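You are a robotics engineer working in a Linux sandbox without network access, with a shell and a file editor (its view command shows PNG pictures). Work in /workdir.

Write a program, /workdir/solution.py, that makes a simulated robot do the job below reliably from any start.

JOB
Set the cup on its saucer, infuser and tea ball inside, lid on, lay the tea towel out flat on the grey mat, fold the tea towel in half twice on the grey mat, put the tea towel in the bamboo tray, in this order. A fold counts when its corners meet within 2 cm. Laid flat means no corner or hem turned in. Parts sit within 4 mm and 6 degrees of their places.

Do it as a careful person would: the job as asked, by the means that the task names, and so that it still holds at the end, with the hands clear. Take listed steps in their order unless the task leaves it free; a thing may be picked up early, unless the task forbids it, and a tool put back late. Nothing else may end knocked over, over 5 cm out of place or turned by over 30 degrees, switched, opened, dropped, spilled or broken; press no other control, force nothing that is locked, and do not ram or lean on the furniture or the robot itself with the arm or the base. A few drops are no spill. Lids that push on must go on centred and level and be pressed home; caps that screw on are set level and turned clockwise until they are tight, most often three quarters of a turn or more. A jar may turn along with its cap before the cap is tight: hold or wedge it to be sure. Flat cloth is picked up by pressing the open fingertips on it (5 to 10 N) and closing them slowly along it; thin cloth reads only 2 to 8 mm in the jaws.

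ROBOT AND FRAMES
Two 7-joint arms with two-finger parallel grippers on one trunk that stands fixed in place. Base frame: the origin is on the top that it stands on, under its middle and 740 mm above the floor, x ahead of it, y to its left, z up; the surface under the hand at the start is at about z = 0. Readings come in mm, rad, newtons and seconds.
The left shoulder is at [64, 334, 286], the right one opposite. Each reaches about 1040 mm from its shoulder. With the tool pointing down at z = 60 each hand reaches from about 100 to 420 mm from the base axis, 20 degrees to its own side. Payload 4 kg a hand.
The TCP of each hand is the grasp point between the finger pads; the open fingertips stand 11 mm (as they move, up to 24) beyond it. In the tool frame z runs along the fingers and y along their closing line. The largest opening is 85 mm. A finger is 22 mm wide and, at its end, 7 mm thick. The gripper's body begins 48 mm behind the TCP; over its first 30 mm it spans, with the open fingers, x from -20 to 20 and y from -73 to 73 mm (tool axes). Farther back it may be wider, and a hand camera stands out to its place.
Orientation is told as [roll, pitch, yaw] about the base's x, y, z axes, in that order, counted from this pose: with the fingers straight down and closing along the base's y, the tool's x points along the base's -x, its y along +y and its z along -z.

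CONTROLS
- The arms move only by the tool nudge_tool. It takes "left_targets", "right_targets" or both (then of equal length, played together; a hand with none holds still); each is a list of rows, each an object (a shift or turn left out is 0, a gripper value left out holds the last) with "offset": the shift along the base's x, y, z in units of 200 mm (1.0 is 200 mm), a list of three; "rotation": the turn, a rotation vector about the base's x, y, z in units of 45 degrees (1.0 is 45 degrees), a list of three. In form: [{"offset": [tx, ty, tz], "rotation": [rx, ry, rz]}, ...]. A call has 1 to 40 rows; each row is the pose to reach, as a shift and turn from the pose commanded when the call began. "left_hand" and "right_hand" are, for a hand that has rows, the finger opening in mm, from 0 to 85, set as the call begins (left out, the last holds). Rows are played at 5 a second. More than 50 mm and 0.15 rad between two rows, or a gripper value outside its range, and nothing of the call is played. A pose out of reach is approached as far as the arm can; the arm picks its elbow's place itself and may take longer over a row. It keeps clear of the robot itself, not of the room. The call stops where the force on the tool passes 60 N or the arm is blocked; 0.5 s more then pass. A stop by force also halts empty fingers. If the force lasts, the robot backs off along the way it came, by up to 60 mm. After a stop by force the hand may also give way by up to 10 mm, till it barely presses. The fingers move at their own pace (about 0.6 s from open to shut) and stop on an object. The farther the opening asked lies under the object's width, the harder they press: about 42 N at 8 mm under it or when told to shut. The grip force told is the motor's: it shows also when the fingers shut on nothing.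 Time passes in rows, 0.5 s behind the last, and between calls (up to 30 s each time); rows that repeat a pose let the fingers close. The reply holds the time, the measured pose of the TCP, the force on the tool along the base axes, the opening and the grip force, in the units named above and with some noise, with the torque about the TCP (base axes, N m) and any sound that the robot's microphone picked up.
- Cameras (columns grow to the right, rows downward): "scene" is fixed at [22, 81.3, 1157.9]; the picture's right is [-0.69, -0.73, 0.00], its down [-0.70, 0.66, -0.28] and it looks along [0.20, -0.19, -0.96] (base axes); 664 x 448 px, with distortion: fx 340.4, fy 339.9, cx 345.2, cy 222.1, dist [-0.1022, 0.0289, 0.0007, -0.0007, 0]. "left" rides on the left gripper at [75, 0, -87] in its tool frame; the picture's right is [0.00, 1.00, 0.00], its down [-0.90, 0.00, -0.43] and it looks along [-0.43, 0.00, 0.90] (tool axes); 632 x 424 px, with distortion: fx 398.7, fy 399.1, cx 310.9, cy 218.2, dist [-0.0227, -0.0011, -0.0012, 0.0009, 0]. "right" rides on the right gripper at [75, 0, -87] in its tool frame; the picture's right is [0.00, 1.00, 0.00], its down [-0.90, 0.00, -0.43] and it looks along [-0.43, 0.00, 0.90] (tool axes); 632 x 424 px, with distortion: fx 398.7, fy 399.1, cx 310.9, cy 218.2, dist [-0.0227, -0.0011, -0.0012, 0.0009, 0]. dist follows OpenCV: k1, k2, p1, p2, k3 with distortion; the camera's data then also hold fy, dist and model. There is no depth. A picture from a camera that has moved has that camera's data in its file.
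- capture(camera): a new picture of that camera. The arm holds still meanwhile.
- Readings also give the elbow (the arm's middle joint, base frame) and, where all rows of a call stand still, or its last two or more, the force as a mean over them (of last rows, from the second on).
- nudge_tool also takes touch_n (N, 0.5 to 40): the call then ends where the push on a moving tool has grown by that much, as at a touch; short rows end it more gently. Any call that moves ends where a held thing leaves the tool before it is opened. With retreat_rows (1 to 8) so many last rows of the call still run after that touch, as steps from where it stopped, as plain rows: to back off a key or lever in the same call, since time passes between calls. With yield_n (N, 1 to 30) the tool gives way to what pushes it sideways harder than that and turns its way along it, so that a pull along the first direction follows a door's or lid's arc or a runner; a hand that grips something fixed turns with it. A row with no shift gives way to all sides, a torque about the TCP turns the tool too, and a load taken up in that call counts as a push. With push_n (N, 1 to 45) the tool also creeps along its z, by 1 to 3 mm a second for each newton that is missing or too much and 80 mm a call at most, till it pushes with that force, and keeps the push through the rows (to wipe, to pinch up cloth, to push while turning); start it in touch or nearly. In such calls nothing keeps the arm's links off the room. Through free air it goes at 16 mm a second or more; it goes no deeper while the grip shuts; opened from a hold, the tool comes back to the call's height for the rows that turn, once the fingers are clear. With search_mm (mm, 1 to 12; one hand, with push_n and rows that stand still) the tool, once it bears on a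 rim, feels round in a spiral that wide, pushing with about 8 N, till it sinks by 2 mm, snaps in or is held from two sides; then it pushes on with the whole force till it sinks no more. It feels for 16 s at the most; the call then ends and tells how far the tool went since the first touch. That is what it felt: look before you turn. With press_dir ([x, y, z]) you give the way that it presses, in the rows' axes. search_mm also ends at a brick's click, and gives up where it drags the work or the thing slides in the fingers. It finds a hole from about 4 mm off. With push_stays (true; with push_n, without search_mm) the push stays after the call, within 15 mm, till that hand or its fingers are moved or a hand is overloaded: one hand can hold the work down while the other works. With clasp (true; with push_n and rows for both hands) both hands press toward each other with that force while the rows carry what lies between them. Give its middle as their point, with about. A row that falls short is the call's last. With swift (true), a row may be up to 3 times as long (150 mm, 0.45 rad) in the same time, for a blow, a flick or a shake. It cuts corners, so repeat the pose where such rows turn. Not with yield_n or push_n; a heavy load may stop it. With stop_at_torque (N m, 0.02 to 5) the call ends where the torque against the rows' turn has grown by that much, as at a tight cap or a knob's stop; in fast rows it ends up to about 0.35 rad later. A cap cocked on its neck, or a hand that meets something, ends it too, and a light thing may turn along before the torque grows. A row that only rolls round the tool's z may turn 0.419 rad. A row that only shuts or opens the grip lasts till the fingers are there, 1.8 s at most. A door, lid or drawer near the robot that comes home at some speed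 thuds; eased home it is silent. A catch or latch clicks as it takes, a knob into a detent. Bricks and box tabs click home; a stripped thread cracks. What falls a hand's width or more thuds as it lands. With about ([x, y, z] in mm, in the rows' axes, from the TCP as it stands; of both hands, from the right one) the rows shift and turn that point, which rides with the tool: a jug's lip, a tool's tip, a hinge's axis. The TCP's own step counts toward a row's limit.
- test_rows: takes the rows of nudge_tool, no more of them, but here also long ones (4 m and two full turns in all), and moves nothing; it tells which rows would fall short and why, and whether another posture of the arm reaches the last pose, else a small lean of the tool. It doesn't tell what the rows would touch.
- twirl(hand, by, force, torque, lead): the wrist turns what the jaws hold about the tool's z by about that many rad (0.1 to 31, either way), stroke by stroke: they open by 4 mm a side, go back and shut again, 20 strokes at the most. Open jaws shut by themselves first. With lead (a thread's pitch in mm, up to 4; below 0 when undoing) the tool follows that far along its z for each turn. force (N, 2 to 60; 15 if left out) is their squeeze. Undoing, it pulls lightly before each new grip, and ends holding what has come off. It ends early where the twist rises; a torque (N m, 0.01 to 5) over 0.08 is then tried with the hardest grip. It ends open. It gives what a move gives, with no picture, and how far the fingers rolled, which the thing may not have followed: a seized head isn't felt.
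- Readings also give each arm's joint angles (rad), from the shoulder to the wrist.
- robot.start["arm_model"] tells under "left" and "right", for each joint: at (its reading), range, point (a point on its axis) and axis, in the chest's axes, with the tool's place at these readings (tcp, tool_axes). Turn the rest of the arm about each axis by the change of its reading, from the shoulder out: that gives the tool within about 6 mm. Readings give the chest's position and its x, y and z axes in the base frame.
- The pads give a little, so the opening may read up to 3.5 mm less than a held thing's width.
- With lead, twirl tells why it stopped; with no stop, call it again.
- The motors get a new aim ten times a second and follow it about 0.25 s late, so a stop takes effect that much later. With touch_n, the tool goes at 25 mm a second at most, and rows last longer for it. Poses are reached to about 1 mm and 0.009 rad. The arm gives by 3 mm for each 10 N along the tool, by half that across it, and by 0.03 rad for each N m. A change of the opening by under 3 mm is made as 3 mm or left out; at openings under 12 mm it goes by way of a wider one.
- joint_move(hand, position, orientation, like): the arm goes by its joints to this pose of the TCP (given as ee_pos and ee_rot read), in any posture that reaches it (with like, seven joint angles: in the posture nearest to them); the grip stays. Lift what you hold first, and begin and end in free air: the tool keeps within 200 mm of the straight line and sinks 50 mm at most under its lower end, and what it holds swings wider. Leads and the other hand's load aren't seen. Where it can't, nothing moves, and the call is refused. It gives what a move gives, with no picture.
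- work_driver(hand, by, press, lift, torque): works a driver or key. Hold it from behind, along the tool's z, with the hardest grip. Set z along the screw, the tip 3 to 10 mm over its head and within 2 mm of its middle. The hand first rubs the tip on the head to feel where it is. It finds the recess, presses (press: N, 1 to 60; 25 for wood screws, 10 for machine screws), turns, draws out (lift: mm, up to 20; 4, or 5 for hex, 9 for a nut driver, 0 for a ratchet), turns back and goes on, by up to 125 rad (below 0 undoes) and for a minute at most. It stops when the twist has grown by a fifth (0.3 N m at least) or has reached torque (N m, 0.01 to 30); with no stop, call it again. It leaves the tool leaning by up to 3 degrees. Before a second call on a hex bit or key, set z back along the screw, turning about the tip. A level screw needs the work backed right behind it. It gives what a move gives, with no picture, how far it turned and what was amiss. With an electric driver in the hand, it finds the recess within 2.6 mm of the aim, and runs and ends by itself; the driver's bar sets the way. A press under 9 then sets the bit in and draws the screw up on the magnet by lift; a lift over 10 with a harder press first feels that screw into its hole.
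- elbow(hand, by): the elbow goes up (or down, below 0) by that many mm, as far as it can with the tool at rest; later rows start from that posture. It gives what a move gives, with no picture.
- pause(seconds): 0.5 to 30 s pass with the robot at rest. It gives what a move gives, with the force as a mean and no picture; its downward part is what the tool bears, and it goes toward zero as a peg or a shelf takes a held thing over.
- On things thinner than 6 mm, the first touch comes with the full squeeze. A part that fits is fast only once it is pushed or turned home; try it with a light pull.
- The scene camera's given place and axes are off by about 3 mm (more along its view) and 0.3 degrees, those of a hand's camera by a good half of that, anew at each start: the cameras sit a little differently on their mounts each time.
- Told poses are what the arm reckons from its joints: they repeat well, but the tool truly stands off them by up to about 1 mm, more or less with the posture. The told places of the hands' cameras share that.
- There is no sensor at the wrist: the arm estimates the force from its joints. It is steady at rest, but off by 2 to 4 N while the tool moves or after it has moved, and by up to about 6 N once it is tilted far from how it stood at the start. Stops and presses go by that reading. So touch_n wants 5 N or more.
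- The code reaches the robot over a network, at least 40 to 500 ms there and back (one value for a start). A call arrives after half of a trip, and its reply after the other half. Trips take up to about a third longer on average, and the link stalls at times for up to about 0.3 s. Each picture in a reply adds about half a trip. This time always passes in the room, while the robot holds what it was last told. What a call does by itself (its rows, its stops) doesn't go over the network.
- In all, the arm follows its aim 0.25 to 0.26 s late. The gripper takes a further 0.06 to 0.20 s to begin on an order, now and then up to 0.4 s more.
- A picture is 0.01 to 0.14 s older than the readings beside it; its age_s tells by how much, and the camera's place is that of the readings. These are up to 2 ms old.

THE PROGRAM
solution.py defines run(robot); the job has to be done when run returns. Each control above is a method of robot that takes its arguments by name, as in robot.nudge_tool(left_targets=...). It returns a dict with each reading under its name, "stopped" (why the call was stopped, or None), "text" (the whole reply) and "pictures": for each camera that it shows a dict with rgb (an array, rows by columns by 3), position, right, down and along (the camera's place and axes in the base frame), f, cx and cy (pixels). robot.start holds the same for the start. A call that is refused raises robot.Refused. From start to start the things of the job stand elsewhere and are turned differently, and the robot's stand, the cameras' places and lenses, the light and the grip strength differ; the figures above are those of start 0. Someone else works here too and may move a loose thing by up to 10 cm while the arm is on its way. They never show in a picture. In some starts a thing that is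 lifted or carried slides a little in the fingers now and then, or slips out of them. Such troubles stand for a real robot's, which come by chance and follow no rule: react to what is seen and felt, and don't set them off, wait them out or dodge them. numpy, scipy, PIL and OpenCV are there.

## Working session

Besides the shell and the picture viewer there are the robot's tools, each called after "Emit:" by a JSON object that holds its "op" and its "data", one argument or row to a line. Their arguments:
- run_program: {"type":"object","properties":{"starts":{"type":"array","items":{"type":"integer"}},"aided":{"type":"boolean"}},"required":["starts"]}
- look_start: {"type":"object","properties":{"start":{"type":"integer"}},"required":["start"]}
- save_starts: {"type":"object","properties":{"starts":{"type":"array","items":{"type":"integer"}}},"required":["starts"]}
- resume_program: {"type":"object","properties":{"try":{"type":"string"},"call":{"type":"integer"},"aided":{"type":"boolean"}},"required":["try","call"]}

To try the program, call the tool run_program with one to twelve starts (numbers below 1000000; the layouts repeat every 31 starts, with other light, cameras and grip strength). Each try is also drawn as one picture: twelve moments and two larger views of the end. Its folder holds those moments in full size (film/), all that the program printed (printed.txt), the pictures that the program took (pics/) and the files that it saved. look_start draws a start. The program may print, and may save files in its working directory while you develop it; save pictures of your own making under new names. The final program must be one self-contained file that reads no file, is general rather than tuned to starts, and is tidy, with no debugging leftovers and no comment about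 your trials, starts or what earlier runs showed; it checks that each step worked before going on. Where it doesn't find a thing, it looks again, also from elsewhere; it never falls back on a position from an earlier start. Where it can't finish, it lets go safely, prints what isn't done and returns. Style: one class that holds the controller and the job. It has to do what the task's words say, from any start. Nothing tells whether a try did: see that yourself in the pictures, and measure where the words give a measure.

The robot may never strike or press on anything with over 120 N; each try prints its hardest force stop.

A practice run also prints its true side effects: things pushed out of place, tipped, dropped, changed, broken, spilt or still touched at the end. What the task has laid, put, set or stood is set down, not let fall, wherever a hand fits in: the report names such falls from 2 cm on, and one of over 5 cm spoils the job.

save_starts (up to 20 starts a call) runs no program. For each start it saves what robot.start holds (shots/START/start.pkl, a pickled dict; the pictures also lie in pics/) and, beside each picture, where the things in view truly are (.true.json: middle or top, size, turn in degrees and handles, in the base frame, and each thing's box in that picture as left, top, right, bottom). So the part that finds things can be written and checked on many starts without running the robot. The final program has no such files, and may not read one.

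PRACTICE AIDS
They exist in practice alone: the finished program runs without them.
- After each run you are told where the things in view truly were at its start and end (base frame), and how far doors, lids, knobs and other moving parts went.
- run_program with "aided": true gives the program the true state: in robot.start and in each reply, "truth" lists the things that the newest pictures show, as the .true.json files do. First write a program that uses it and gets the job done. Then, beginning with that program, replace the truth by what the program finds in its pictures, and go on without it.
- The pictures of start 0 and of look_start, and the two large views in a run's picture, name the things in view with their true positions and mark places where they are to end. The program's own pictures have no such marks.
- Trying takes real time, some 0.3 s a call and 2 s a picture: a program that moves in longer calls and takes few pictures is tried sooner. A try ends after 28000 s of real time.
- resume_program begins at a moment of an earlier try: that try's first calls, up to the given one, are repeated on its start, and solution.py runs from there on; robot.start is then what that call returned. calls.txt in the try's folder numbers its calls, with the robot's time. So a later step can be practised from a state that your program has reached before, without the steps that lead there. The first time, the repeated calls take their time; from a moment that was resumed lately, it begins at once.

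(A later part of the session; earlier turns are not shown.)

View /workdir/dev/o.png

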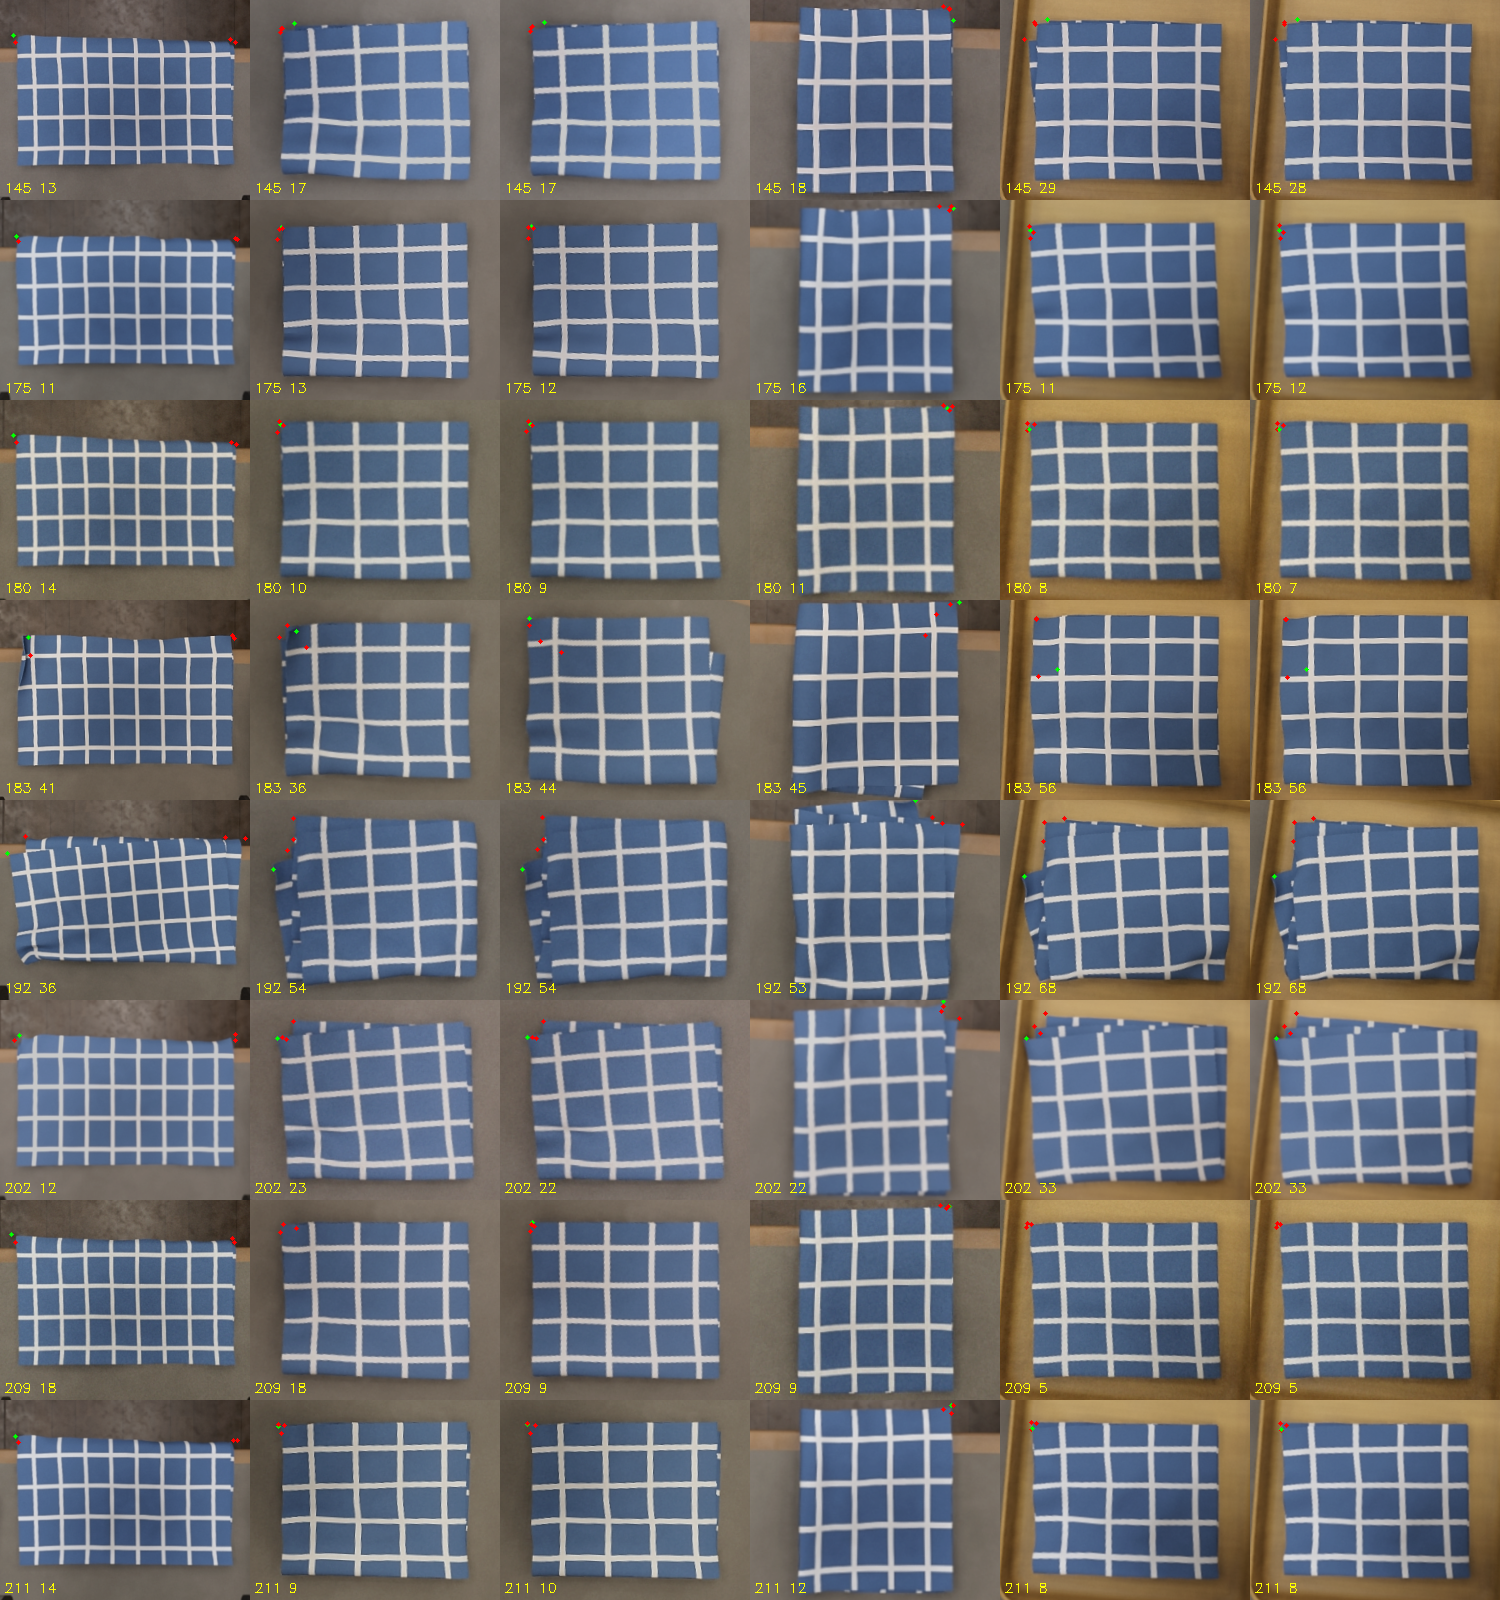

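```bash
cd /workdir/dev; wc -l p_*.py; cat p_head.py; grep -n "def mismatch" -A60 p_cloth.py | head -120
```

```text
  651 p_cloth.py
  130 p_clothvis.py
  337 p_geom.py
   89 p_head.py
  141 p_see.py
  157 p_tea.py
 1505 total
"""Assemble a tea cup on its saucer, then spread, fold and put away a tea towel.

Lengths are in mm and angles in degrees, in the robot's base frame. A hand's pose
is the vector [x, y, z, yaw, pitch, roll] of its shut fingertips: pitch leans the
fingers toward the azimuth yaw (away from the hand camera) and roll leans them
along their closing line.
"""
from contextlib import suppress
from itertools import permutations, product

import cv2
import numpy as np
from scipy.spatial.transform import Rotation

HANDS = ("left", "right")
OTHER = {"left": "right", "right": "left"}
UP = np.array([0.0, 0.0, 1.0])

# The robot.
TOOL_DOWN = np.diag([-1.0, 1.0, -1.0])
TIP = 24.0                      # shut fingertips beyond the TCP
WRIST = 334.0                   # wrist joint behind the fingertips
UPPER_ARM, FOREARM = 421.0, 314.0
CAMERA_PLACE = np.array([75.0, 0.0, -87.0 - TIP])
CAMERA_AXIS = np.array([-0.43, 0.0, 0.903])
OPEN = 85.0
REST = {"left": np.array([430.0, 225.0, 240.0]), "right": np.array([490.0, -535.0, 300.0])}

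# Where both hands reach well, and the views that cover the table round it: hand, point, yaw, distance, pitch.
WORK = np.array([350.0, -200.0, 0.0])
VIEWS = (("left", (350, -200, 0), 135, 570, -20), ("right", (545, -430, 0), 180, 530, -12),
         ("left", (140, 30, 20), 165, 440, -12))
ELSEWHERE = np.array([[0, 0, 0], [70, 60, 0], [40, -90, 0]])

# A hue is log(R/G), log(B/G) against the mat's grey.
GREY, BAMBOO = (0.0, 0.0), (0.12, -0.39)

# The tea set; heights count from each part's foot. An edge is a ring (radius, height, rounding), with
# the rounding negative where it faces inward. "grip" is how high the fingertips go and what width they
# meet; "seat" is what the part goes on, how high its foot then is, and how much higher is a miss.
PARTS = {
    "saucer": {"radius": 52, "height": 15, "hue": (0.33, -0.08), "bright": 0, "edges": [(50.8, 12.0, 1.0)]},
    "cup": {"radius": 30, "height": 70, "hue": (-0.15, -0.04), "bright": 1,
            "edges": [(27.7, 68.7, 2.1), (26.5, 69.3, -0.5), (19.5, 19.3, 10.0)],
            "grip": (36, 60), "seat": ("saucer", 5, 2.5)},
    "infuser": {"radius": 30, "height": 49, "hue": GREY, "bright": 1,
                "edges": [(28.5, 48.3, 1.0), (22.7, 48.4, -1.0), (19.4, 2.5, 4.0)],
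                "grip": (35, 58), "seat": ("cup", 32, 4)},
    "ball": {"radius": 13, "height": 24, "hue": (-0.05, -0.32), "bright": 0, "edges": [(0.0, 12.3, 12.6)],
             "grip": (7, 24), "seat": ("infuser", 5, None)},
    "lid": {"radius": 30, "height": 30, "hue": (-0.14, -0.02), "bright": 1, "edges": [(27.8, 9.0, 2.2)],
            "grip": (16, 16), "seat": ("infuser", 42, 4)},
}
TRAY_FLOOR = 4.0
ORDER = ("cup", "infuser", "ball", "lid")

# The towel: its sides and, as shares of a side, where the first white stripe runs and how far apart they are.
LONG, SHORT = 360.0, 300.0
STRIPE, STRIPE_PITCH = 0.08, 0.12
SURE = 0.6                      # stripe score from which a tip is taken for a corner
FLAT, FLAP, NEARLY = 9.0, 11.5, 17.0            # how far a hem may fall short: flat, turned in, worth smoothing
PINCH, WIDE = 37.0, 62.0        # openings for a pinch
SIDE_LEAN, SIDE_OPENING = 58.0, 52.0            # of the hand that takes hems from the side
OVERHANG = 18.0                 # of those hems over the table's edge
MEET = 20.0                     # how far apart the corners of a fold may lie
LAST_START, GIVE_UP = 540.0, 700.0              # s: no neat fold is undone after the first, no towel spread after the second


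class Trouble(Exception):
    """A step did not work out."""


class TeaService:
    """The controller and the job."""

    def __init__(self, robot):
        self.robot = robot
        self.state = robot.start
        self.shoulder = {"left": np.array([60.0, 330.0, 286.0]), "right": np.array([60.0, -330.0, 286.0])}
        self.holding = set()
        self.grey = {}
        self.fixtures = [self.post([0, 0], 50, 160), self.post([0, 0], 25, 1000), self.post(self.shoulder["right"], 82, 700)]
        self.feet, self.stacked, self.missed = {}, [], []
        self.mat = self.tea_tray = self.tray = self.site = self.across = self.along = self.edge = None
        self.random = np.random.default_rng(0)

    @staticmethod
    def note(trouble):
        print(f"Trying again: {trouble}.")
```

```bash
cd /workdir/dev; cat p_cloth.py
```

```text
    # ------------------------------------------------------- looking at the towel

    def site_point(self, across, along, height=0.0):
        """A point given from the middle of the towel's site; across leads from the left hand to the right."""
        return self.site + across * self.across + along * self.along + height * UP

    def look_at_towel(self, hand, point, yaw, distance, height=2.0):
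        aim = point + 0.08 * distance * self.heading(yaw)
        return self.see_towel(self.look(hand, aim, yaw, distance, -20 if hand == "left" else -12), point, height)

    def survey_towel(self, point, distance=570, height=2.0, hand="left"):
        """Look at the towel where it should lie, and search for it if it does not show there whole."""
        towel = self.look_at_towel(hand, point, self.azimuth(-self.across if hand == "left" else -self.along), distance, height)
        return towel if towel and towel["whole"] else self.search_towel(height)

    def search_towel(self, height=2.0):
        """Look for the towel with the right hand, wherever the overhead camera or the last look suggests."""
        self.move({hand: self.retire(hand) for hand in HANDS})
        around = self.site_point(250, -120)
        towel = self.see_towel(self.capture("scene"), around)
        for yaw in (180, 135, 225):
            around = towel["centre"] if towel else around
            towel = self.look_at_towel("right", around, yaw, 530, height) or towel
            if towel and towel["whole"]:
                break
        if not towel:
            raise Trouble("the towel is not to be seen")
        return towel

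    # --------------------------------------------------------- pinching the towel

    def table_pose(self, hand, point, yaw, pitch):
        """The pose that sets both fingertips on the table about the point."""
        return self.make_pose(hand, point * [1, 1, 0] + 11 * np.sin(np.radians(abs(pitch))) * UP, yaw, pitch)

    def pinch_poses(self, hand, point, closing, opening=PINCH):
        """The table poses that close along that line, in reach and clear of all else."""
        poses = []
        for side in (90, -90):
            for pitch in sorted(range(-36, 37, 3), key=abs):
                pose = self.table_pose(hand, point, self.azimuth(closing) + side, pitch)
                if (25 < self.twist(hand, pose) < 335 and self.in_reach(hand, pose)
                        and min(self.clearance(pose, share * opening, self.obstacles()) for share in (0, 0.5, 1)) > 2):
                    poses.append(pose)
                    break
        return poses

    def tip_pinches(self, hand, tip, hem=None):
        """Ways to pinch a tip, as (cost, pose); best is to close square to a hem that leaves it in that direction."""
        middle = self.unit(tip["sides"][0] + tip["sides"][1])
        grips = [(40, tip["point"] + 22 * middle, middle), (90, tip["point"] + 20 * middle, np.cross(UP, middle))]
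        if tip["score"] > SURE or hem is not None and tip["sides"][0] @ tip["sides"][1] < 0.3:
            for edge in tip["sides"]:
                inward = self.unit(middle - (middle @ edge) * edge)
                grips += [(deeper + (0 if hem is None or edge @ hem > 0.7 else 70),
                           tip["point"] + (14 + deeper) * edge + 16 * inward, inward) for deeper in (0, 12)]
        return [(cost + 3 * abs(pose[4]) + self.misgiving(pose), pose)
                for cost, point, closing in grips for pose in self.pinch_poses(hand, point, closing)]

    def misgiving(self, pose):
        """A cost for pinching where, and above all how, the fingers have just shut on nothing."""
        return sum(100 + 300 * np.cos(np.radians(pose[3] - miss[3])) ** 2 for miss in self.missed if self.gap(pose, miss) < 22)

    def strain(self, hand, yaw, points):
        """A cost for how near the wrist comes to its stops at those points, and the hand to other things at the last."""
        worst = max(abs(yaw - self.bearing(hand, point) - 180) for point in points)
        room = self.clearance(np.r_[points[-1], yaw, 0, 0], PINCH, self.obstacles())
        return 0.3 * worst + 3 * max(0, worst - 140) + 2 * max(0, -room)

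    def approach(self, poses, opening):
        """Bring the opened hands over those poses; any other free hand makes way."""
        for hand in set(HANDS) - set(poses) - self.holding:
            if self.gap(self.pose(hand), self.rest_pose(hand)) > 20:
                self.go({hand: self.retire(hand)})
        self.go({hand: self.shifted(pose, 150 * UP) for hand, pose in poses.items()}, opening=opening)
        for hand in poses:
            self.straighten(hand)
        lower = {hand: self.shifted(pose, 12 * UP) for hand, pose in poses.items()}
        if all(self.clearance(pose, opening, self.obstacles()) > 7 for pose in lower.values()):
            return self.go(lower)
        self.go({hand: self.shifted(pose, 35 * UP) for hand, pose in poses.items()})
        self.go(lower, step=5, touch_n=12)

    def press_and_shut(self, poses, opening):
        """Press the open fingertips on the cloth and shut them."""
        self.approach(poses, opening)
        for hand, pose in poses.items():
            self.holding.add(hand)
            self.move({hand: self.shifted(pose, -10 * UP)}, step=5, rigid=True, touch_n=6)
            self.grip([hand], 0, hold=1, push_n=8)
            if self.width(hand) < 0.7:
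                return self.missed.append(pose)

    def pinch(self, poses, opening=PINCH):
        self.press_and_shut(poses, opening)
        self.check_hold()

    def catch_flap(self, hand, pose):
        """Shut the fingers just above the table; they take a corner that stands up there by its two faces."""
        self.approach({hand: pose}, WIDE)
        self.go({hand: self.shifted(pose, 3 * UP)}, rigid=True)
        self.grip([hand], 0, hold=1)
        if self.width(hand) > 0.7:
            self.holding.add(hand)

    def check_hold(self):
        if not all(0.7 < self.width(hand) < 25 for hand in self.holding):
            raise Trouble("the towel is not in the fingers")

    def carry(self, paths, **options):
        """A move with the towel in the fingers."""
        self.missed.clear()
        self.go(paths, **options)
        self.check_hold()

    def let_go(self, hands, opening=PINCH):
        self.grip(hands, opening)
        self.holding -= set(hands)
        self.move({hand: self.shifted(self.pose(hand), -60 * self.fingers(self.pose(hand))) for hand in hands})

    def put_down_towel(self):
        """Lower whatever still hangs in the fingers onto the site and let go."""
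        for hand in sorted(self.holding, key=lambda hand: (self.width(hand) > 0.7, self.pose(hand)[5] > 38)):
            pose = self.pose(hand)
            hanging = self.holding == {hand} and self.width(hand) > 0.7 and pose[2] > 30
            if hand == "left" and pose[5] > 38:
                if hanging:
                    self.move({hand: [self.turning_pose(), self.side_pose(self.site_point(0, -20, 20), 90, 50)]}, rigid=True)
                self.leave_side()
                continue
            if hanging:
                side = -1 if hand == "left" else 1
                course = self.site_point(60 * side, 120, max(pose[2], 130)), self.site_point(90 * side, -60, 12)
                if self.move({hand: [np.r_[point, pose[3], 0, 0] for point in course]}) == "fell short":
                    self.straighten(hand)
                    self.move({hand: np.r_[course[1], pose[3], 0, 0]})
            self.let_go([hand])
            self.move({hand: self.retire(hand)})

    # -------------------------------------------------------- spreading the towel

    def pair_path(self, stations):
        """Waypoints for both hands from pairs of points; each hand turns with the line between the two."""
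        poses = {hand: self.pose(hand) for hand in HANDS}
        start = self.azimuth(poses["right"] - poses["left"])
        paths = {hand: [] for hand in HANDS}
        for points in stations:
            turn = self.wrapped(self.azimuth(points[1] - points[0]) - start)
            for hand, point in zip(HANDS, points):
                pose = self.eased(hand, np.r_[point, poses[hand][3] + turn, 0.0, 0.0])
                paths[hand].append(self.cleared(hand, pose, PINCH))
        return paths

    @staticmethod
    def station(middle, direction, width):
        return middle - width / 2 * direction, middle + width / 2 * direction

    def pair_station(self):
        left, right = self.pose("left")[:3], self.pose("right")[:3]
        return (left + right) / 2, self.unit((right - left) * [1, 1, 0]), self.gap(left, right)

    def carry_pair(self, middle, direction):
        """Lift what both hands hold and bring it to hang there."""
        start, first, width = self.pair_station()
        turn = self.wrapped(self.azimuth(direction) - self.azimuth(first))
        start[2] = max(start[2], 200)
        self.carry(self.pair_path([
            self.station(start + (middle - start) * share, self.heading(self.azimuth(first) + turn * share), width - 6)
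            for share in np.linspace(0, 1, 2 + int(abs(turn) / 30))]))

    def pull_taut(self):
        """Move the hands apart until the cloth between them pulls; returns their distance."""
        middle, direction, _ = self.pair_station()
        self.move(self.pair_path([self.station(middle, direction, np.hypot(LONG, SHORT))]), step=4.5, touch_n=5)
        self.check_hold()
        return self.pair_station()[2]

    def hem_course(self):
        """The places that the middle of a held short hem passes as the towel is laid.

        The towel is drawn over the table's edge first, so that its far hem trails.
        """
        return [self.site_point(0, along, height)
                for along, height in ((150, 380), (270, 365), (270, 325), (150, 290), (-102, 35), (-140, 20))]

    def hem_stations(self, hand):
        """The points that this hand passes as it lays the towel by a short hem."""
        return [self.station(place, self.across, SHORT - 30)[HANDS.index(hand)] for place in self.hem_course()]

    def lay_by_hem(self, width):
        """Draw the towel, hanging by a short hem, down onto its site, the left side first.

        The opened fingers then sweep that hem outward.
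        """
        stations = [self.station(place, self.across, width - 10) for place in self.hem_course()[1:]]
        stations[1][0][2] -= width / 4
        self.go(self.pair_path(stations), step=38)
        self.grip(HANDS, PINCH)
        self.holding.clear()
        self.move({hand: [self.shifted(self.pose(hand), -ahead * self.along - 10 * UP) for ahead in (10, 52)]
                   for hand in HANDS}, step=18)

    def lay_for_next_corner(self, width):
        """Draw the towel, hanging by a diagonal or a long hem, down so that a free corner trails onto the site."""
        if width > LONG:
            turn, course = 0, ((-165, 240, 290, 10), (-160, 170, 215, 10), (-135, -20, 100, 15), (-115, -130, 8, 45))
        else:
            turn, course = -35, ((125, 213, 330, 10), (50, 105, 235, 10), (-89, -93, 35, 10), (-115, -130, 8, 10))
        direction = self.heading(self.azimuth(self.across) + turn)
        self.carry(self.pair_path([(self.site_point(*left), self.site_point(*left) + (width - slack) * direction)
                                   for *left, slack in course]))

    def stretch_and_lay(self):
        """Stretch what both hands hold and lay the towel by it, once it is a short hem.

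        Until then the right hand moves on from corner to corner, while the left one keeps its hold.
        """
        for _ in range(4):
            self.carry_pair(self.hem_course()[0], self.across)
            width = self.pull_taut()
            if width < SHORT:
                return self.lay_by_hem(width)
            self.lay_for_next_corner(width)
            self.let_go(["right"])
            self.pinch({"right": self.second_corner("right")})
        raise Trouble("no short hem comes to hand")

    def hems(self, towel):
        """The stretches of the outline that may be free short hems, as (doubt, first tip, second tip)."""
        found = []
        for first, second in permutations(towel["tips"], 2):
            reach = second["point"] - first["point"]
            shortfall = SHORT - np.linalg.norm(reach)
            outline = np.roll(towel["outline"], -first["index"], 0)
            stretch = outline[:(second["index"] - first["index"]) % len(outline) + 1] - first["point"]
            bow = np.abs(self.cross(stretch, self.unit(reach))).max()
            doubt = np.logaddexp(0, [-first["odds"], -second["odds"]]).sum() + max(shortfall, bow) / 60
            if -12 < shortfall < 90 and bow < 45 and doubt < 4 * towel["area"] / (LONG * SHORT) - 0.8:
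                found.append((doubt, first, second))
        return found

    def best_hem_hold(self, towel):
        """The best poses in which to take a free short hem, rather the far one, with both hands, or None."""
        choices = []
        for doubt, *tips in self.hems(towel):
            for order in (tips, tips[::-1]):
                line = self.unit(order[1]["point"] - order[0]["point"])
                turn = self.wrapped(self.azimuth(self.across) - self.azimuth(line))
                if not -55 < turn < 110:
                    continue
                options = [[(cost + self.strain(hand, pose[3] + turn, self.hem_stations(hand)), pose)
                            for cost, pose in self.tip_pinches(hand, order[k], (1 - 2 * k) * line)]
                           for k, hand in enumerate(HANDS)]
                farness = (order[0]["point"] + order[1]["point"] - 2 * towel["centre"]) @ self.along
                choices += [(300 * doubt - farness / 4 + a + b, {"left": left, "right": right})
                            for a, left in options[0] for b, right in options[1]
                            if self.between_hands((left, right), PINCH) > 40]
        return min(choices, key=lambda choice: choice[0])[1] if choices else None

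    def take_open_hem(self, towel, side):
        """Take the far (side 1) or near (side -1) hem of a towel that lies almost open.

        A corner that is turned in is caught by its flap if that lies on top.
        """
        _, across, along, _ = self.frame(towel)
        turn, poses = self.wrapped(self.azimuth(self.across) - self.azimuth(across)), {}

        def easiest(hand, choices):
            return min(choices, key=lambda pose: self.strain(hand, pose[3] + turn, self.hem_stations(hand)) + 3 * abs(pose[4]))

        for hand, corner, edge in zip(HANDS, self.corners(towel)[[3, 2] if side > 0 else [0, 1]], (across, -across)):
            cut, diagonal = self.gap(corner, towel["outline"]).min(), self.unit(edge - side * along)
            choices = self.pinch_poses(hand, corner + cut * diagonal, diagonal, WIDE)
            if cut > FLAP and choices:
                self.catch_flap(hand, easiest(hand, choices))
            if hand not in self.holding:
< truncated lines 278-385 >
...:
                    best, side, turns = 0.0, -1, turns - 1
                elif self.lies_flat(towel, FLAT):
                    return towel
            share, flaws = towel["area"] / (LONG * SHORT), self.flaws(towel)
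            best, patience = (share, 4) if share > best + 0.02 else (best, patience - 1)
            try:
                if flaws is not None and patience > 0:
                    side = -1 if side > 0 and flaws[:2].max() > FLAP > flaws[2:].max() else 1
                    self.take_open_hem(towel, side)
                else:
                    hold, side = patience > 3 and self.best_hem_hold(towel), -1
                    if not hold:
                        best = 0.0
                        self.drag_by_corner(towel)
                    self.pinch(hold or {"left": self.second_corner("left")})
                self.stretch_and_lay()
            except Trouble as trouble:
                self.note(trouble)
                patience -= 1
            self.put_down_towel()
            towel = self.survey_towel(self.site_point(0, 5))
        raise Trouble("the towel does not lie flat")

    # ---------------------------------------------------------- folding the towel

    def check_fold(self, towel, wanted):
        """The folded towel's outline has to fill a rectangle of about the wanted size."""
        if not towel["whole"]:
            raise Trouble("the folded towel is not to be seen")
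        size = self.frame(towel)[3]
        if np.abs(size - wanted - 4).max() > 22 or towel["area"] < 0.8 * size.prod():
            raise Trouble("the fold came out crooked")
        return towel

    def by_top_layer(self, stack):
        """The stack, with no tip to take but one just inside its open corner, where a narrow pinch lifts the top layer."""
        _, across, along, _ = self.frame(stack)
        tip = {"point": self.corners(stack)[3] + 11 * (across - along), "sides": [-along, across], "score": 0.0, "odds": 0.0}
        return dict(stack, tips=[tip], pinch=30.0)

    def fold_once(self, towel):
        """Lift the towel by the middles of its long hems and lay the two halves down together.

        The line between the hands slants a little, to make up for a towel that lies out of square.
        """
        _, across, along, _ = self.frame(towel)
        corners, poses = self.corners(towel), {}
        slant = np.clip(1.8 + 1.2 * self.shear(towel), -2, 3)
        for hand, side, hem in zip(HANDS, (1, -1), (corners[[0, 3]], corners[[1, 2]])):
            middle = self.between_stripes(towel, hem.mean(0), along, STRIPE_PITCH * LONG, side * across)
            choices = self.pinch_poses(hand, middle + side * (12 * across + slant * along), along)
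            if not choices:
                raise Trouble("the long hems are out of reach")
            poses[hand] = min(choices, key=lambda pose: self.heading(pose[3]) @ across)
        self.pinch(poses)
        width = self.pair_station()[2]

        def course(*places):
            return self.pair_path([self.station(self.site_point(0, *place), self.across, width) for place in places])

        self.carry(course((0, 110), (60, 200), (265, 190), (265, 165)), step=30, hold=2)
        if self.move(course((150, 137), (10, 16), (-5, 7)), step=25):
            self.go(course((-5, 7)), step=25)
        self.let_go(HANDS, 30)
        return self.check_fold(self.survey_towel(self.site_point(0, 85), 470, 6), (SHORT, LONG / 2))

    def side_pose(self, point, swing, lean=SIDE_LEAN, opening=0.0):
        """The left hand's pose with one finger above the other and the lower fingertip at the point.

        The fingers point from the table's far edge toward the robot, unless they are swung from there.
        """
        inward = self.azimuth(-self.along)
        upward = np.sin(np.radians(lean)) * UP + np.cos(np.radians(lean)) * self.heading(inward + swing)
        yaw = self.make_pose("left", self.site, inward)[3] + swing - 90
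        return np.r_[point + opening / 2 * upward, yaw, 0.0, lean]

    def push_to_edge(self, towel, turn):
        """Press on the folded towel and slide it, with that turn, until its short hems stand out over the far edge.

        Returns how it then lies.
        """
        middle, across, _, _ = self.frame(towel)
        turn += self.wrapped(self.azimuth(self.across) - self.azimuth(across))
        goal = self.site_point(0, self.edge + OVERHANG - LONG / 4 + abs(turn) / 15)
        while not self.in_reach("left", self.side_pose(goal + 100 * self.along + 15 * self.across, 0)):
            goal -= 5 * self.across
        pose = self.table_pose("right", middle, self.azimuth(-self.along) - turn / 2, 0)
        self.approach({"right": pose}, OPEN)
        self.move({"right": self.shifted(pose, -25 * UP)}, step=5, rigid=True, touch_n=5)
        self.grip(["right"], OPEN, hold=1, push_n=9)
        self.go({"right": self.pose("right") + np.r_[goal - middle, turn, 0, 0]}, step=13, rigid=True, push_n=9)
        wanted = (SHORT / 2 if abs(turn) > 45 else SHORT, LONG / 2)
        return self.check_fold(self.survey_towel(goal, 430, 5, "right"), wanted)

    def clamp_hems(self, hems):
        """Take all layers at a point of the overhanging hems. The lower finger first feels for the table's edge."""
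        across, reach = (hems - self.site) @ self.across, (hems - self.site) @ self.along

        def beside(along, height, swing=0):
            return self.side_pose(self.site_point(across, along, height), swing, opening=SIDE_OPENING)

        self.go({"left": self.way_up("left"), "right": self.rest_pose("right")}, opening=SIDE_OPENING)
        self.take_posture("left", self.turning_pose(), -0.8)
        self.holding.add("left")
        self.go({"left": [beside(reach + 10, 130, 45), beside(reach + 10, 40), beside(reach + 8, -20)]}, rigid=True)
        if not self.move({"left": beside(self.edge - 15, -20)}, step=4, rigid=True, touch_n=6):
            raise Trouble("the table's edge is not to be felt")
        self.edge += (self.pose("left") - beside(self.edge, -20))[:3] @ self.along
        depth = max(reach - OVERHANG, self.edge)
        self.go({"left": [beside(depth + 4, -17), beside(depth + 4, 0)]}, step=6, rigid=True)
        self.move({"left": self.side_pose(self.site_point(across, depth, 8), 0)}, step=5, opening=0, hold=1, rigid=True)
        self.check_hold()

    def take_line(self, hems, fold, pinches, thickness):
        """Take the folded towel at both ends of a line from its hems to its first fold.

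        The pinches, each an opening and a depth, are tried at the fold until the jaws read the thickness of all layers.
        """
        self.clamp_hems(hems)
        for opening, deeper in pinches:
            if "right" in self.holding:
                self.let_go(["right"], opening - 8)
            pose = self.table_pose("right", fold + deeper * self.along, self.azimuth(-self.along), -8)
            self.press_and_shut({"right": pose}, opening)
            if self.width("right") > thickness:
                break
        self.check_hold()

    def lay_over(self, rim, way, across, end, rise=0.0):
        """Lift what hangs from the held line, give it a quarter turn and draw it toward the robot over a rim.

        The line then runs that way, with its middle so far across from the rim's place. The end tells how far
        back and up from there it stops and how the left hand then leans. The right hand hangs higher by the rise.
        """
        left, right = self.pose("left"), self.pose("right")
        span, aside = (left - right)[:3] @ self.along, (right - left)[:3] @ self.across
        turn, trail = self.wrapped(self.azimuth(way) - self.azimuth(-self.along)), np.cross(UP, way)
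        back, height, lean = end
        above = (left[:3] + right[:3]) / 2 * [1, 1, 0] - 40 * self.along + (rim[2] + 150) * UP
        outside, inside = rim + 40 * trail, rim + across * way

        # A key holds the line's middle and turn, the left hand's lean, and the right one's lean, lead and drop.
        lifted = [np.r_[above, 0, SIDE_LEAN, 0, 0, 10 - rise], np.r_[outside + 150 * UP, turn, SIDE_LEAN, 0, 0, 10 - rise]]
        hanging = np.r_[outside + 112 * UP, turn, 62, 0, 0, 10 - rise]
        over = np.r_[inside - 60 * trail + 85 * UP, turn, 62, 10, 0, 10 - rise / 2]
        low = np.r_[inside - (back - 40) * trail + (height + 14) * UP, turn, lean + 4, 25, 6, 10]
        down = np.r_[inside - back * trail + height * UP, turn, lean, 25, 10, rim[2] * 6 / 7 + height - 8]
        for keys in ([*np.linspace(*lifted, 7), hanging],
                     [*np.linspace(hanging, over, 4)[1:], *np.linspace(over, low, 4)[1:], down]):
            paths = {hand: [] for hand in HANDS}
            for *middle, swing, lean, roll, lead, drop in keys:
                line = self.heading(self.azimuth(-self.along) + swing)
                tries = [self.side_pose(middle - span / 2 * line, swing, less) for less in np.arange(lean, 33, -1.0)]
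                paths["left"].append(next((pose for pose in tries if self.in_reach("left", pose)), tries[-1]))
                point = middle + span / 2 * line + (aside + lead) * np.cross(UP, line) - drop * UP
                paths["right"].append(self.eased("right", np.r_[point, right[3] + swing, 0, roll]))
            self.carry(paths, step=22, hold=2, rigid=True)
        self.let_go(["right"], 22)
        self.leave_side()

    def leave_side(self):
        """Draw the left hand, which lies on its side, out of the cloth and set it upright."""
        pose = self.pose("left")
        self.grip(["left"], 16)
        self.holding.discard("left")
        swing, back = self.wrapped(pose[3] + 90 - self.azimuth(-self.along)), -self.heading(pose[3] + 90)
        path = [self.side_pose(pose[:3] + far * back + high * UP, swing, pose[5] - upright)
                for far, high, upright in ((26, 14, 7), (30, 60, 12), (10, 160, 12))]
        self.move({"left": path + [self.turning_pose()] * int(swing < 60)}, step=18, rigid=True)
        self.take_posture("left", self.rest_pose("left"))

    def turning_pose(self):
        """Where the left hand is laid on its side, or set upright again."""
        return self.side_pose(self.site_point(0, 170, 170), 90, 55)

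    def settle(self, hand, point, distance, floor):
        """Press down the open corner of the twice folded towel, which lies on that floor; returns how it then lies."""
        def seen():
            return self.check_fold(self.survey_towel(point, distance, floor + 10, hand), (LONG / 2, SHORT / 2))

        stack = seen()
        self.stroke_corners({hand: self.corners(stack)[3]}, stack["centre"], floor + 4)
        return seen()

    def fold_again(self, sheet):
        """Lift the folded sheet by its middle line and lay the two halves down together.

        That line is also looked at from both ends of the sheet, so that the camera's errors cancel out.
        The left hand holds a little off the middle, since one half goes round its finger.
        """
        sheet = self.push_to_edge(sheet, 0)
        line = self.middle_line(sheet)
        views = [self.look_at_towel("right", sheet["centre"], self.azimuth(way), 500, 5) for way in (self.across, -self.across)]
        if all(view and view["whole"] for view in views):
            line += np.outer((np.mean([self.middle_line(view) for view in views], 0) - line) @ self.across, self.across)
        self.take_line(line[1] + 12 * self.across, line[0] + self.across, ((38, 4), (46, 2), (54, 6)), 2.7)
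        shift = min(30, self.outside(self.tray, self.site_point(0, 90)) - LONG / 4 - 18)
        self.lay_over(self.site_point(30, self.edge), self.across, shift - 30, (205, 12, 52))
        return self.settle("left", self.site_point(shift, 85), 400, 0)

    # --------------------------------------------------- putting the towel away

    def lay_in_tray(self, stack):
        """Lift the folded towel by its last fold and draw it over the tray's far rim."""
        stack = self.push_to_edge(stack, -90)
        across = self.frame(stack)[1]
        self.tray = self.find_tray([self.look("right", self.tray["centre"], self.azimuth(-self.along), 480)]) or self.tray
        way = self.heading(self.azimuth(self.across) + (self.tray["yaw"] - self.azimuth(self.across) + 45) % 90 - 45)
        fold, _, _, hems = self.corners(stack)
        self.take_line(hems + 40 * across, fold + 10 * across, ((32, 8), (40, 5), (48, 8)), 1.2)
        rim = self.tray["centre"] + self.tray["half"][1] * np.cross(UP, way) + self.tray["top"] * UP
        self.lay_over(rim + 8 * way, way, 0, (166, -6, 38), 25)
        stack = self.settle("right", self.tray["centre"], 370, TRAY_FLOOR)
        if self.outside(self.tray, stack["outline"]).max() > -4:
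            raise Trouble("the towel lies on the tray's rim")
        return stack

    # -------------------------------------------------------------------- the job

    def meets(self, stack, margin):
        """Whether the corners of the twice folded towel meet, with that margin to spare."""
        apart = self.mismatch(stack)
        print(f"The corners lie about {apart:.0f} mm apart.")
        return apart < MEET - margin

    def put_towel_away(self):
        """Spread and fold the towel and put it in the tray. If its corners do not meet, it is spread out anew."""
        self.plan_site()
        towel, margin = self.search_towel(), 1.5
        while True:
            towel = self.spread_towel(towel)
            print("The towel lies flat.")
            try:
                sheet = self.fold_once(towel)
                if not -2.3 < self.slip(sheet) < 6 and self.state["time_s"] < LAST_START:
                    raise Trouble("the two halves lie askew")
                stack = self.fold_again(sheet)
                if self.meets(stack, margin) or self.state["time_s"] > LAST_START:
                    stack = self.lay_in_tray(stack)
                    if self.meets(stack, margin - 1.5):
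                        return
                    if self.state["time_s"] > LAST_START:
                        break
                self.note("the corners do not meet")
                towel = self.by_top_layer(stack)
            except Trouble as trouble:
                self.note(trouble)
                self.put_down_towel()
                towel = self.search_towel()
            margin = max(margin - 0.5, 0)
        raise Trouble("it lies in the tray, but its corners may not meet")

    def run(self):
        jobs = ["put the tea set together", "lay out, fold and put away the towel"]
        try:
            self.survey_table()
            self.assemble()
            print("The tea set is together.")
            jobs.pop(0)
            self.put_towel_away()
            print("The towel is in the tray.")
        except Trouble as trouble:
            print(f"Not done: {'; '.join(jobs)} ({trouble}).")
        with suppress(Trouble):
            self.put_down_towel()
            self.move({hand: self.retire(hand) for hand in HANDS})
```

```bash
cd /workdir/dev; cat p_clothvis.py; nproc; uptime
```

```text
    # ---------------------------------------------------------- seeing the towel

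    def see_towel(self, picture, around, height=2.0):
        """Outline and corners of the towel in a picture, or None."""
        image, seen, origin = self.top_view(picture, "rgb", [around[0], around[1], height], 400)
        image = cv2.GaussianBlur(image.astype(np.float32), (0, 0), 0.8)
        hue = (np.log((image[..., 2] + 10) / (image[..., 0] + 10)) - picture["grey"] @ [-1, 1, 0]) * seen
        if (hue > 0.5).sum() < 400:
            return None
        blue = np.clip((hue - np.median(hue[hue > 0.5]) + 0.5) / 0.4, 0, 1) * seen
        mask = cv2.morphologyEx((blue > 0.35).astype(np.uint8), cv2.MORPH_OPEN, np.ones((3, 3)))
        mask = cv2.morphologyEx(mask, cv2.MORPH_CLOSE, cv2.getStructuringElement(cv2.MORPH_ELLIPSE, (15, 15)))
        ring = max(cv2.findContours(mask, cv2.RETR_EXTERNAL, cv2.CHAIN_APPROX_NONE)[0], key=cv2.contourArea)
        area = cv2.contourArea(ring, True)
        if abs(area) < 600:
            return None
        ring = ring[::int(np.sign(area)), 0].astype(float)
        ring = np.r_[ring, ring[:1]]
        walked = np.r_[0, np.cumsum(np.linalg.norm(np.diff(ring, axis=0), axis=1))]
        ring = np.stack([np.interp(np.arange(walked[-1]), walked, ring[:, k]) for k in (0, 1)], 1)
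        clear = self.sample(cv2.erode(seen.astype(np.uint8), np.ones((9, 9))), ring[None])[0] > 0
        towel = {"outline": np.c_[ring + origin[:2], np.zeros(len(ring))], "area": abs(area), "whole": clear.all(),
                 "blue": blue, "origin": origin}
        towel["centre"] = towel["outline"].mean(0)
        towel["tips"] = [self.describe_tip(towel, index) for index in self.tip_indices(towel["outline"]) if clear[index]]
        return towel

    def frame(self, towel):
        """The least rectangle round the towel: middle, axes (across and along the site) and size along them."""
        middle, size, turn = cv2.minAreaRect(towel["outline"][:, :2].astype(np.float32))
        quarters = round((self.azimuth(self.across) - turn) / 90)
        across = self.heading(turn + 90 * quarters)
        return np.r_[middle, 0.0], across, np.cross(UP, across), np.roll(size, quarters)

    def corners(self, towel):
        """Where the middle parts of the towel's four sides would meet, anticlockwise from the near left."""
        middle, across, along, size = self.frame(towel)
        points = np.stack([(towel["outline"] - middle) @ axis for axis in (across, along)], 1)
        lines = []
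        for axis, side in ((0, -1), (1, -1), (0, 1), (1, 1)):
            part = points[(side * points[:, axis] > 0) & (np.abs(points[:, 1 - axis]) < 0.36 * size[1 - axis])]
            slope, offset = np.polyfit(part[:, 1 - axis], part[:, axis], 1)
            lines.append([*np.roll([1, -slope], axis), -offset])
        meets = np.cross(lines, np.roll(lines, -1, 0))
        return middle + meets[:, :2] / meets[:, 2:] @ [across, along]

    def shear(self, towel):
        """By how many degrees the near left corner of the open towel is sharper than a right angle."""
        corners = self.corners(towel)
        return np.degrees(self.unit([-1, 1, 1, -1] @ corners) @ self.unit([-1, -1, 1, 1] @ corners))

    def middle_line(self, sheet):
        """Where the middle line of the once folded towel's top layer meets the fold and the hems."""
        _, across, along, _ = self.frame(sheet)
        corners = self.corners(sheet)
        return np.array([self.between_stripes(sheet, side.mean(0), across, STRIPE_PITCH * SHORT, inward)
                         for side, inward in ((corners[:2], along), (corners[2:], -along))])

    def slip(self, sheet):
        """How far to the right of the top layer's middle that of both layers lies, at the hems."""
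        return (self.corners(sheet)[2:].mean(0) - self.middle_line(sheet)[1]) @ self.across

    def mismatch(self, stack):
        """How far apart the corners of the twice folded towel lie; they are at its far left.

        The top layer's corner is found by its stripes, those that stick out by the outline. A layer
        that is too long for the stack tells of a hidden one that is too short.
        """
        middle, across, along, size = self.frame(stack)
        outline = stack["outline"]
        tips = [outline[np.argmax(outline @ way)] for way in (along - 0.45 * across, 0.45 * along - across)]
        a, b = (axis.ravel() for axis in np.meshgrid(*[np.arange(-4.0, 27)] * 2))
        places = middle + np.c_[a - size[0] / 2, size[1] / 2 - b] @ [across, along]
        run, side = (axis.ravel() for axis in np.meshgrid(np.arange(8.0, 64, 2), np.linspace(-2.5, 2.5, 5)))
        stripes = np.r_[np.c_[run, side - STRIPE * SHORT], np.c_[side + STRIPE * LONG, -run]] @ [across, along]
        turned = [Rotation.from_euler("z", turn, degrees=True).apply(stripes) for turn in range(-10, 11, 2)]
        blue = np.min([self.sample(stack["blue"], places[:, None] + one - stack["origin"]).mean(1) for one in turned], 0)
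        tips = np.array([*tips, places[np.argmin(blue)]])
        return max(self.gap(tips[:, None], tips).max(), 2 * size[1] - SHORT + 13)

    def between_stripes(self, towel, point, along, pitch, inward):
        """The place midway between two stripes that is nearest to a point of the towel's border."""
        steps = np.linspace(-1, 1, 80, endpoint=False) * pitch
        places = point - towel["origin"] + steps[:, None, None] * along + np.arange(5, 18)[:, None] * inward
        wave = self.sample(towel["blue"], places).mean(1) @ np.exp(2j * np.pi * steps / pitch)
        return point + np.angle(wave) / (2 * np.pi) * pitch * along

    def tip_indices(self, outline):
        """Where an anticlockwise outline, one point a mm, comes to a point."""
        ahead, behind = np.roll(outline, -20, 0) - outline, np.roll(outline, 20, 0) - outline
        angle = np.degrees(np.arctan2(self.cross(ahead, behind), (ahead * behind).sum(1))) % 360
        sharpest = np.min([np.roll(angle, k) for k in range(-10, 11)], 0)
        return np.flatnonzero((angle < 145) & (angle == sharpest))

    def describe_tip(self, towel, index):
        """A point of the outline, with a score for how well the stripes there fit a corner of the towel.

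        "odds" are the log odds that it is a corner, from that score, its sharpness and how far it stands out.
        """
        outline = towel["outline"]
        sides = [self.unit(outline[(index + 20 * way) % len(outline)] - outline[index]) for way in (1, -1)]
        tip = {"index": index, "point": outline[index], "sides": sides, "score": 0.0}
        bluntness = max(np.degrees(np.arccos(sides[0] @ sides[1])) - 92, 0)
        a, b = np.meshgrid(np.arange(2.0, 46), np.arange(2.0, 42))
        stripes = np.maximum(np.clip(4.0 - np.abs(a + 0.5 - STRIPE * LONG), 0, 2),
                             np.clip(3.6 - np.abs(b + 0.5 - STRIPE * SHORT), 0, 2))
        for span in (22, 42):
            hems = []
            for way in (1, -1):
                points = outline[(index + way * np.arange(4, span)) % len(outline)]
                middle = points.mean(0)
                along = np.linalg.svd(points - middle, full_matrices=False)[2][0]
                hems.append((middle, along * np.sign(along @ (middle - outline[index])),
                             np.abs(self.cross(points - middle, along)).max()))
            (first, ahead, bow), (second, behind, other_bow) = hems
            if self.cross(ahead, behind) < 0.88 or max(bow, other_bow) > 2.5:
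                continue
            point = first + ahead * self.cross(second - first, behind) / self.cross(ahead, behind)
            if self.gap(point, outline[index]) > 6:
                continue
            for long, short in ((ahead, behind), (behind, ahead)):
                places = point - towel["origin"] + a[..., None] * long + b[..., None] * short
                white = 1 - self.sample(towel["blue"], places)
                score = np.corrcoef(white.ravel(), stripes.ravel())[0, 1] if white.std() > 0.01 else 0.0
                if score > tip["score"]:
                    tip.update(point=point, sides=[ahead, behind], score=score)
        tip["odds"] = (8 * max(tip["score"] - 0.45, 0) - 0.05 * bluntness
                       + 0.009 * self.gap(tip["point"], towel["centre"]) - 1)
        return tip
2
 09:14:03 up 21:24,  0 users,  load average: 0.38, 0.20, 0.18
```

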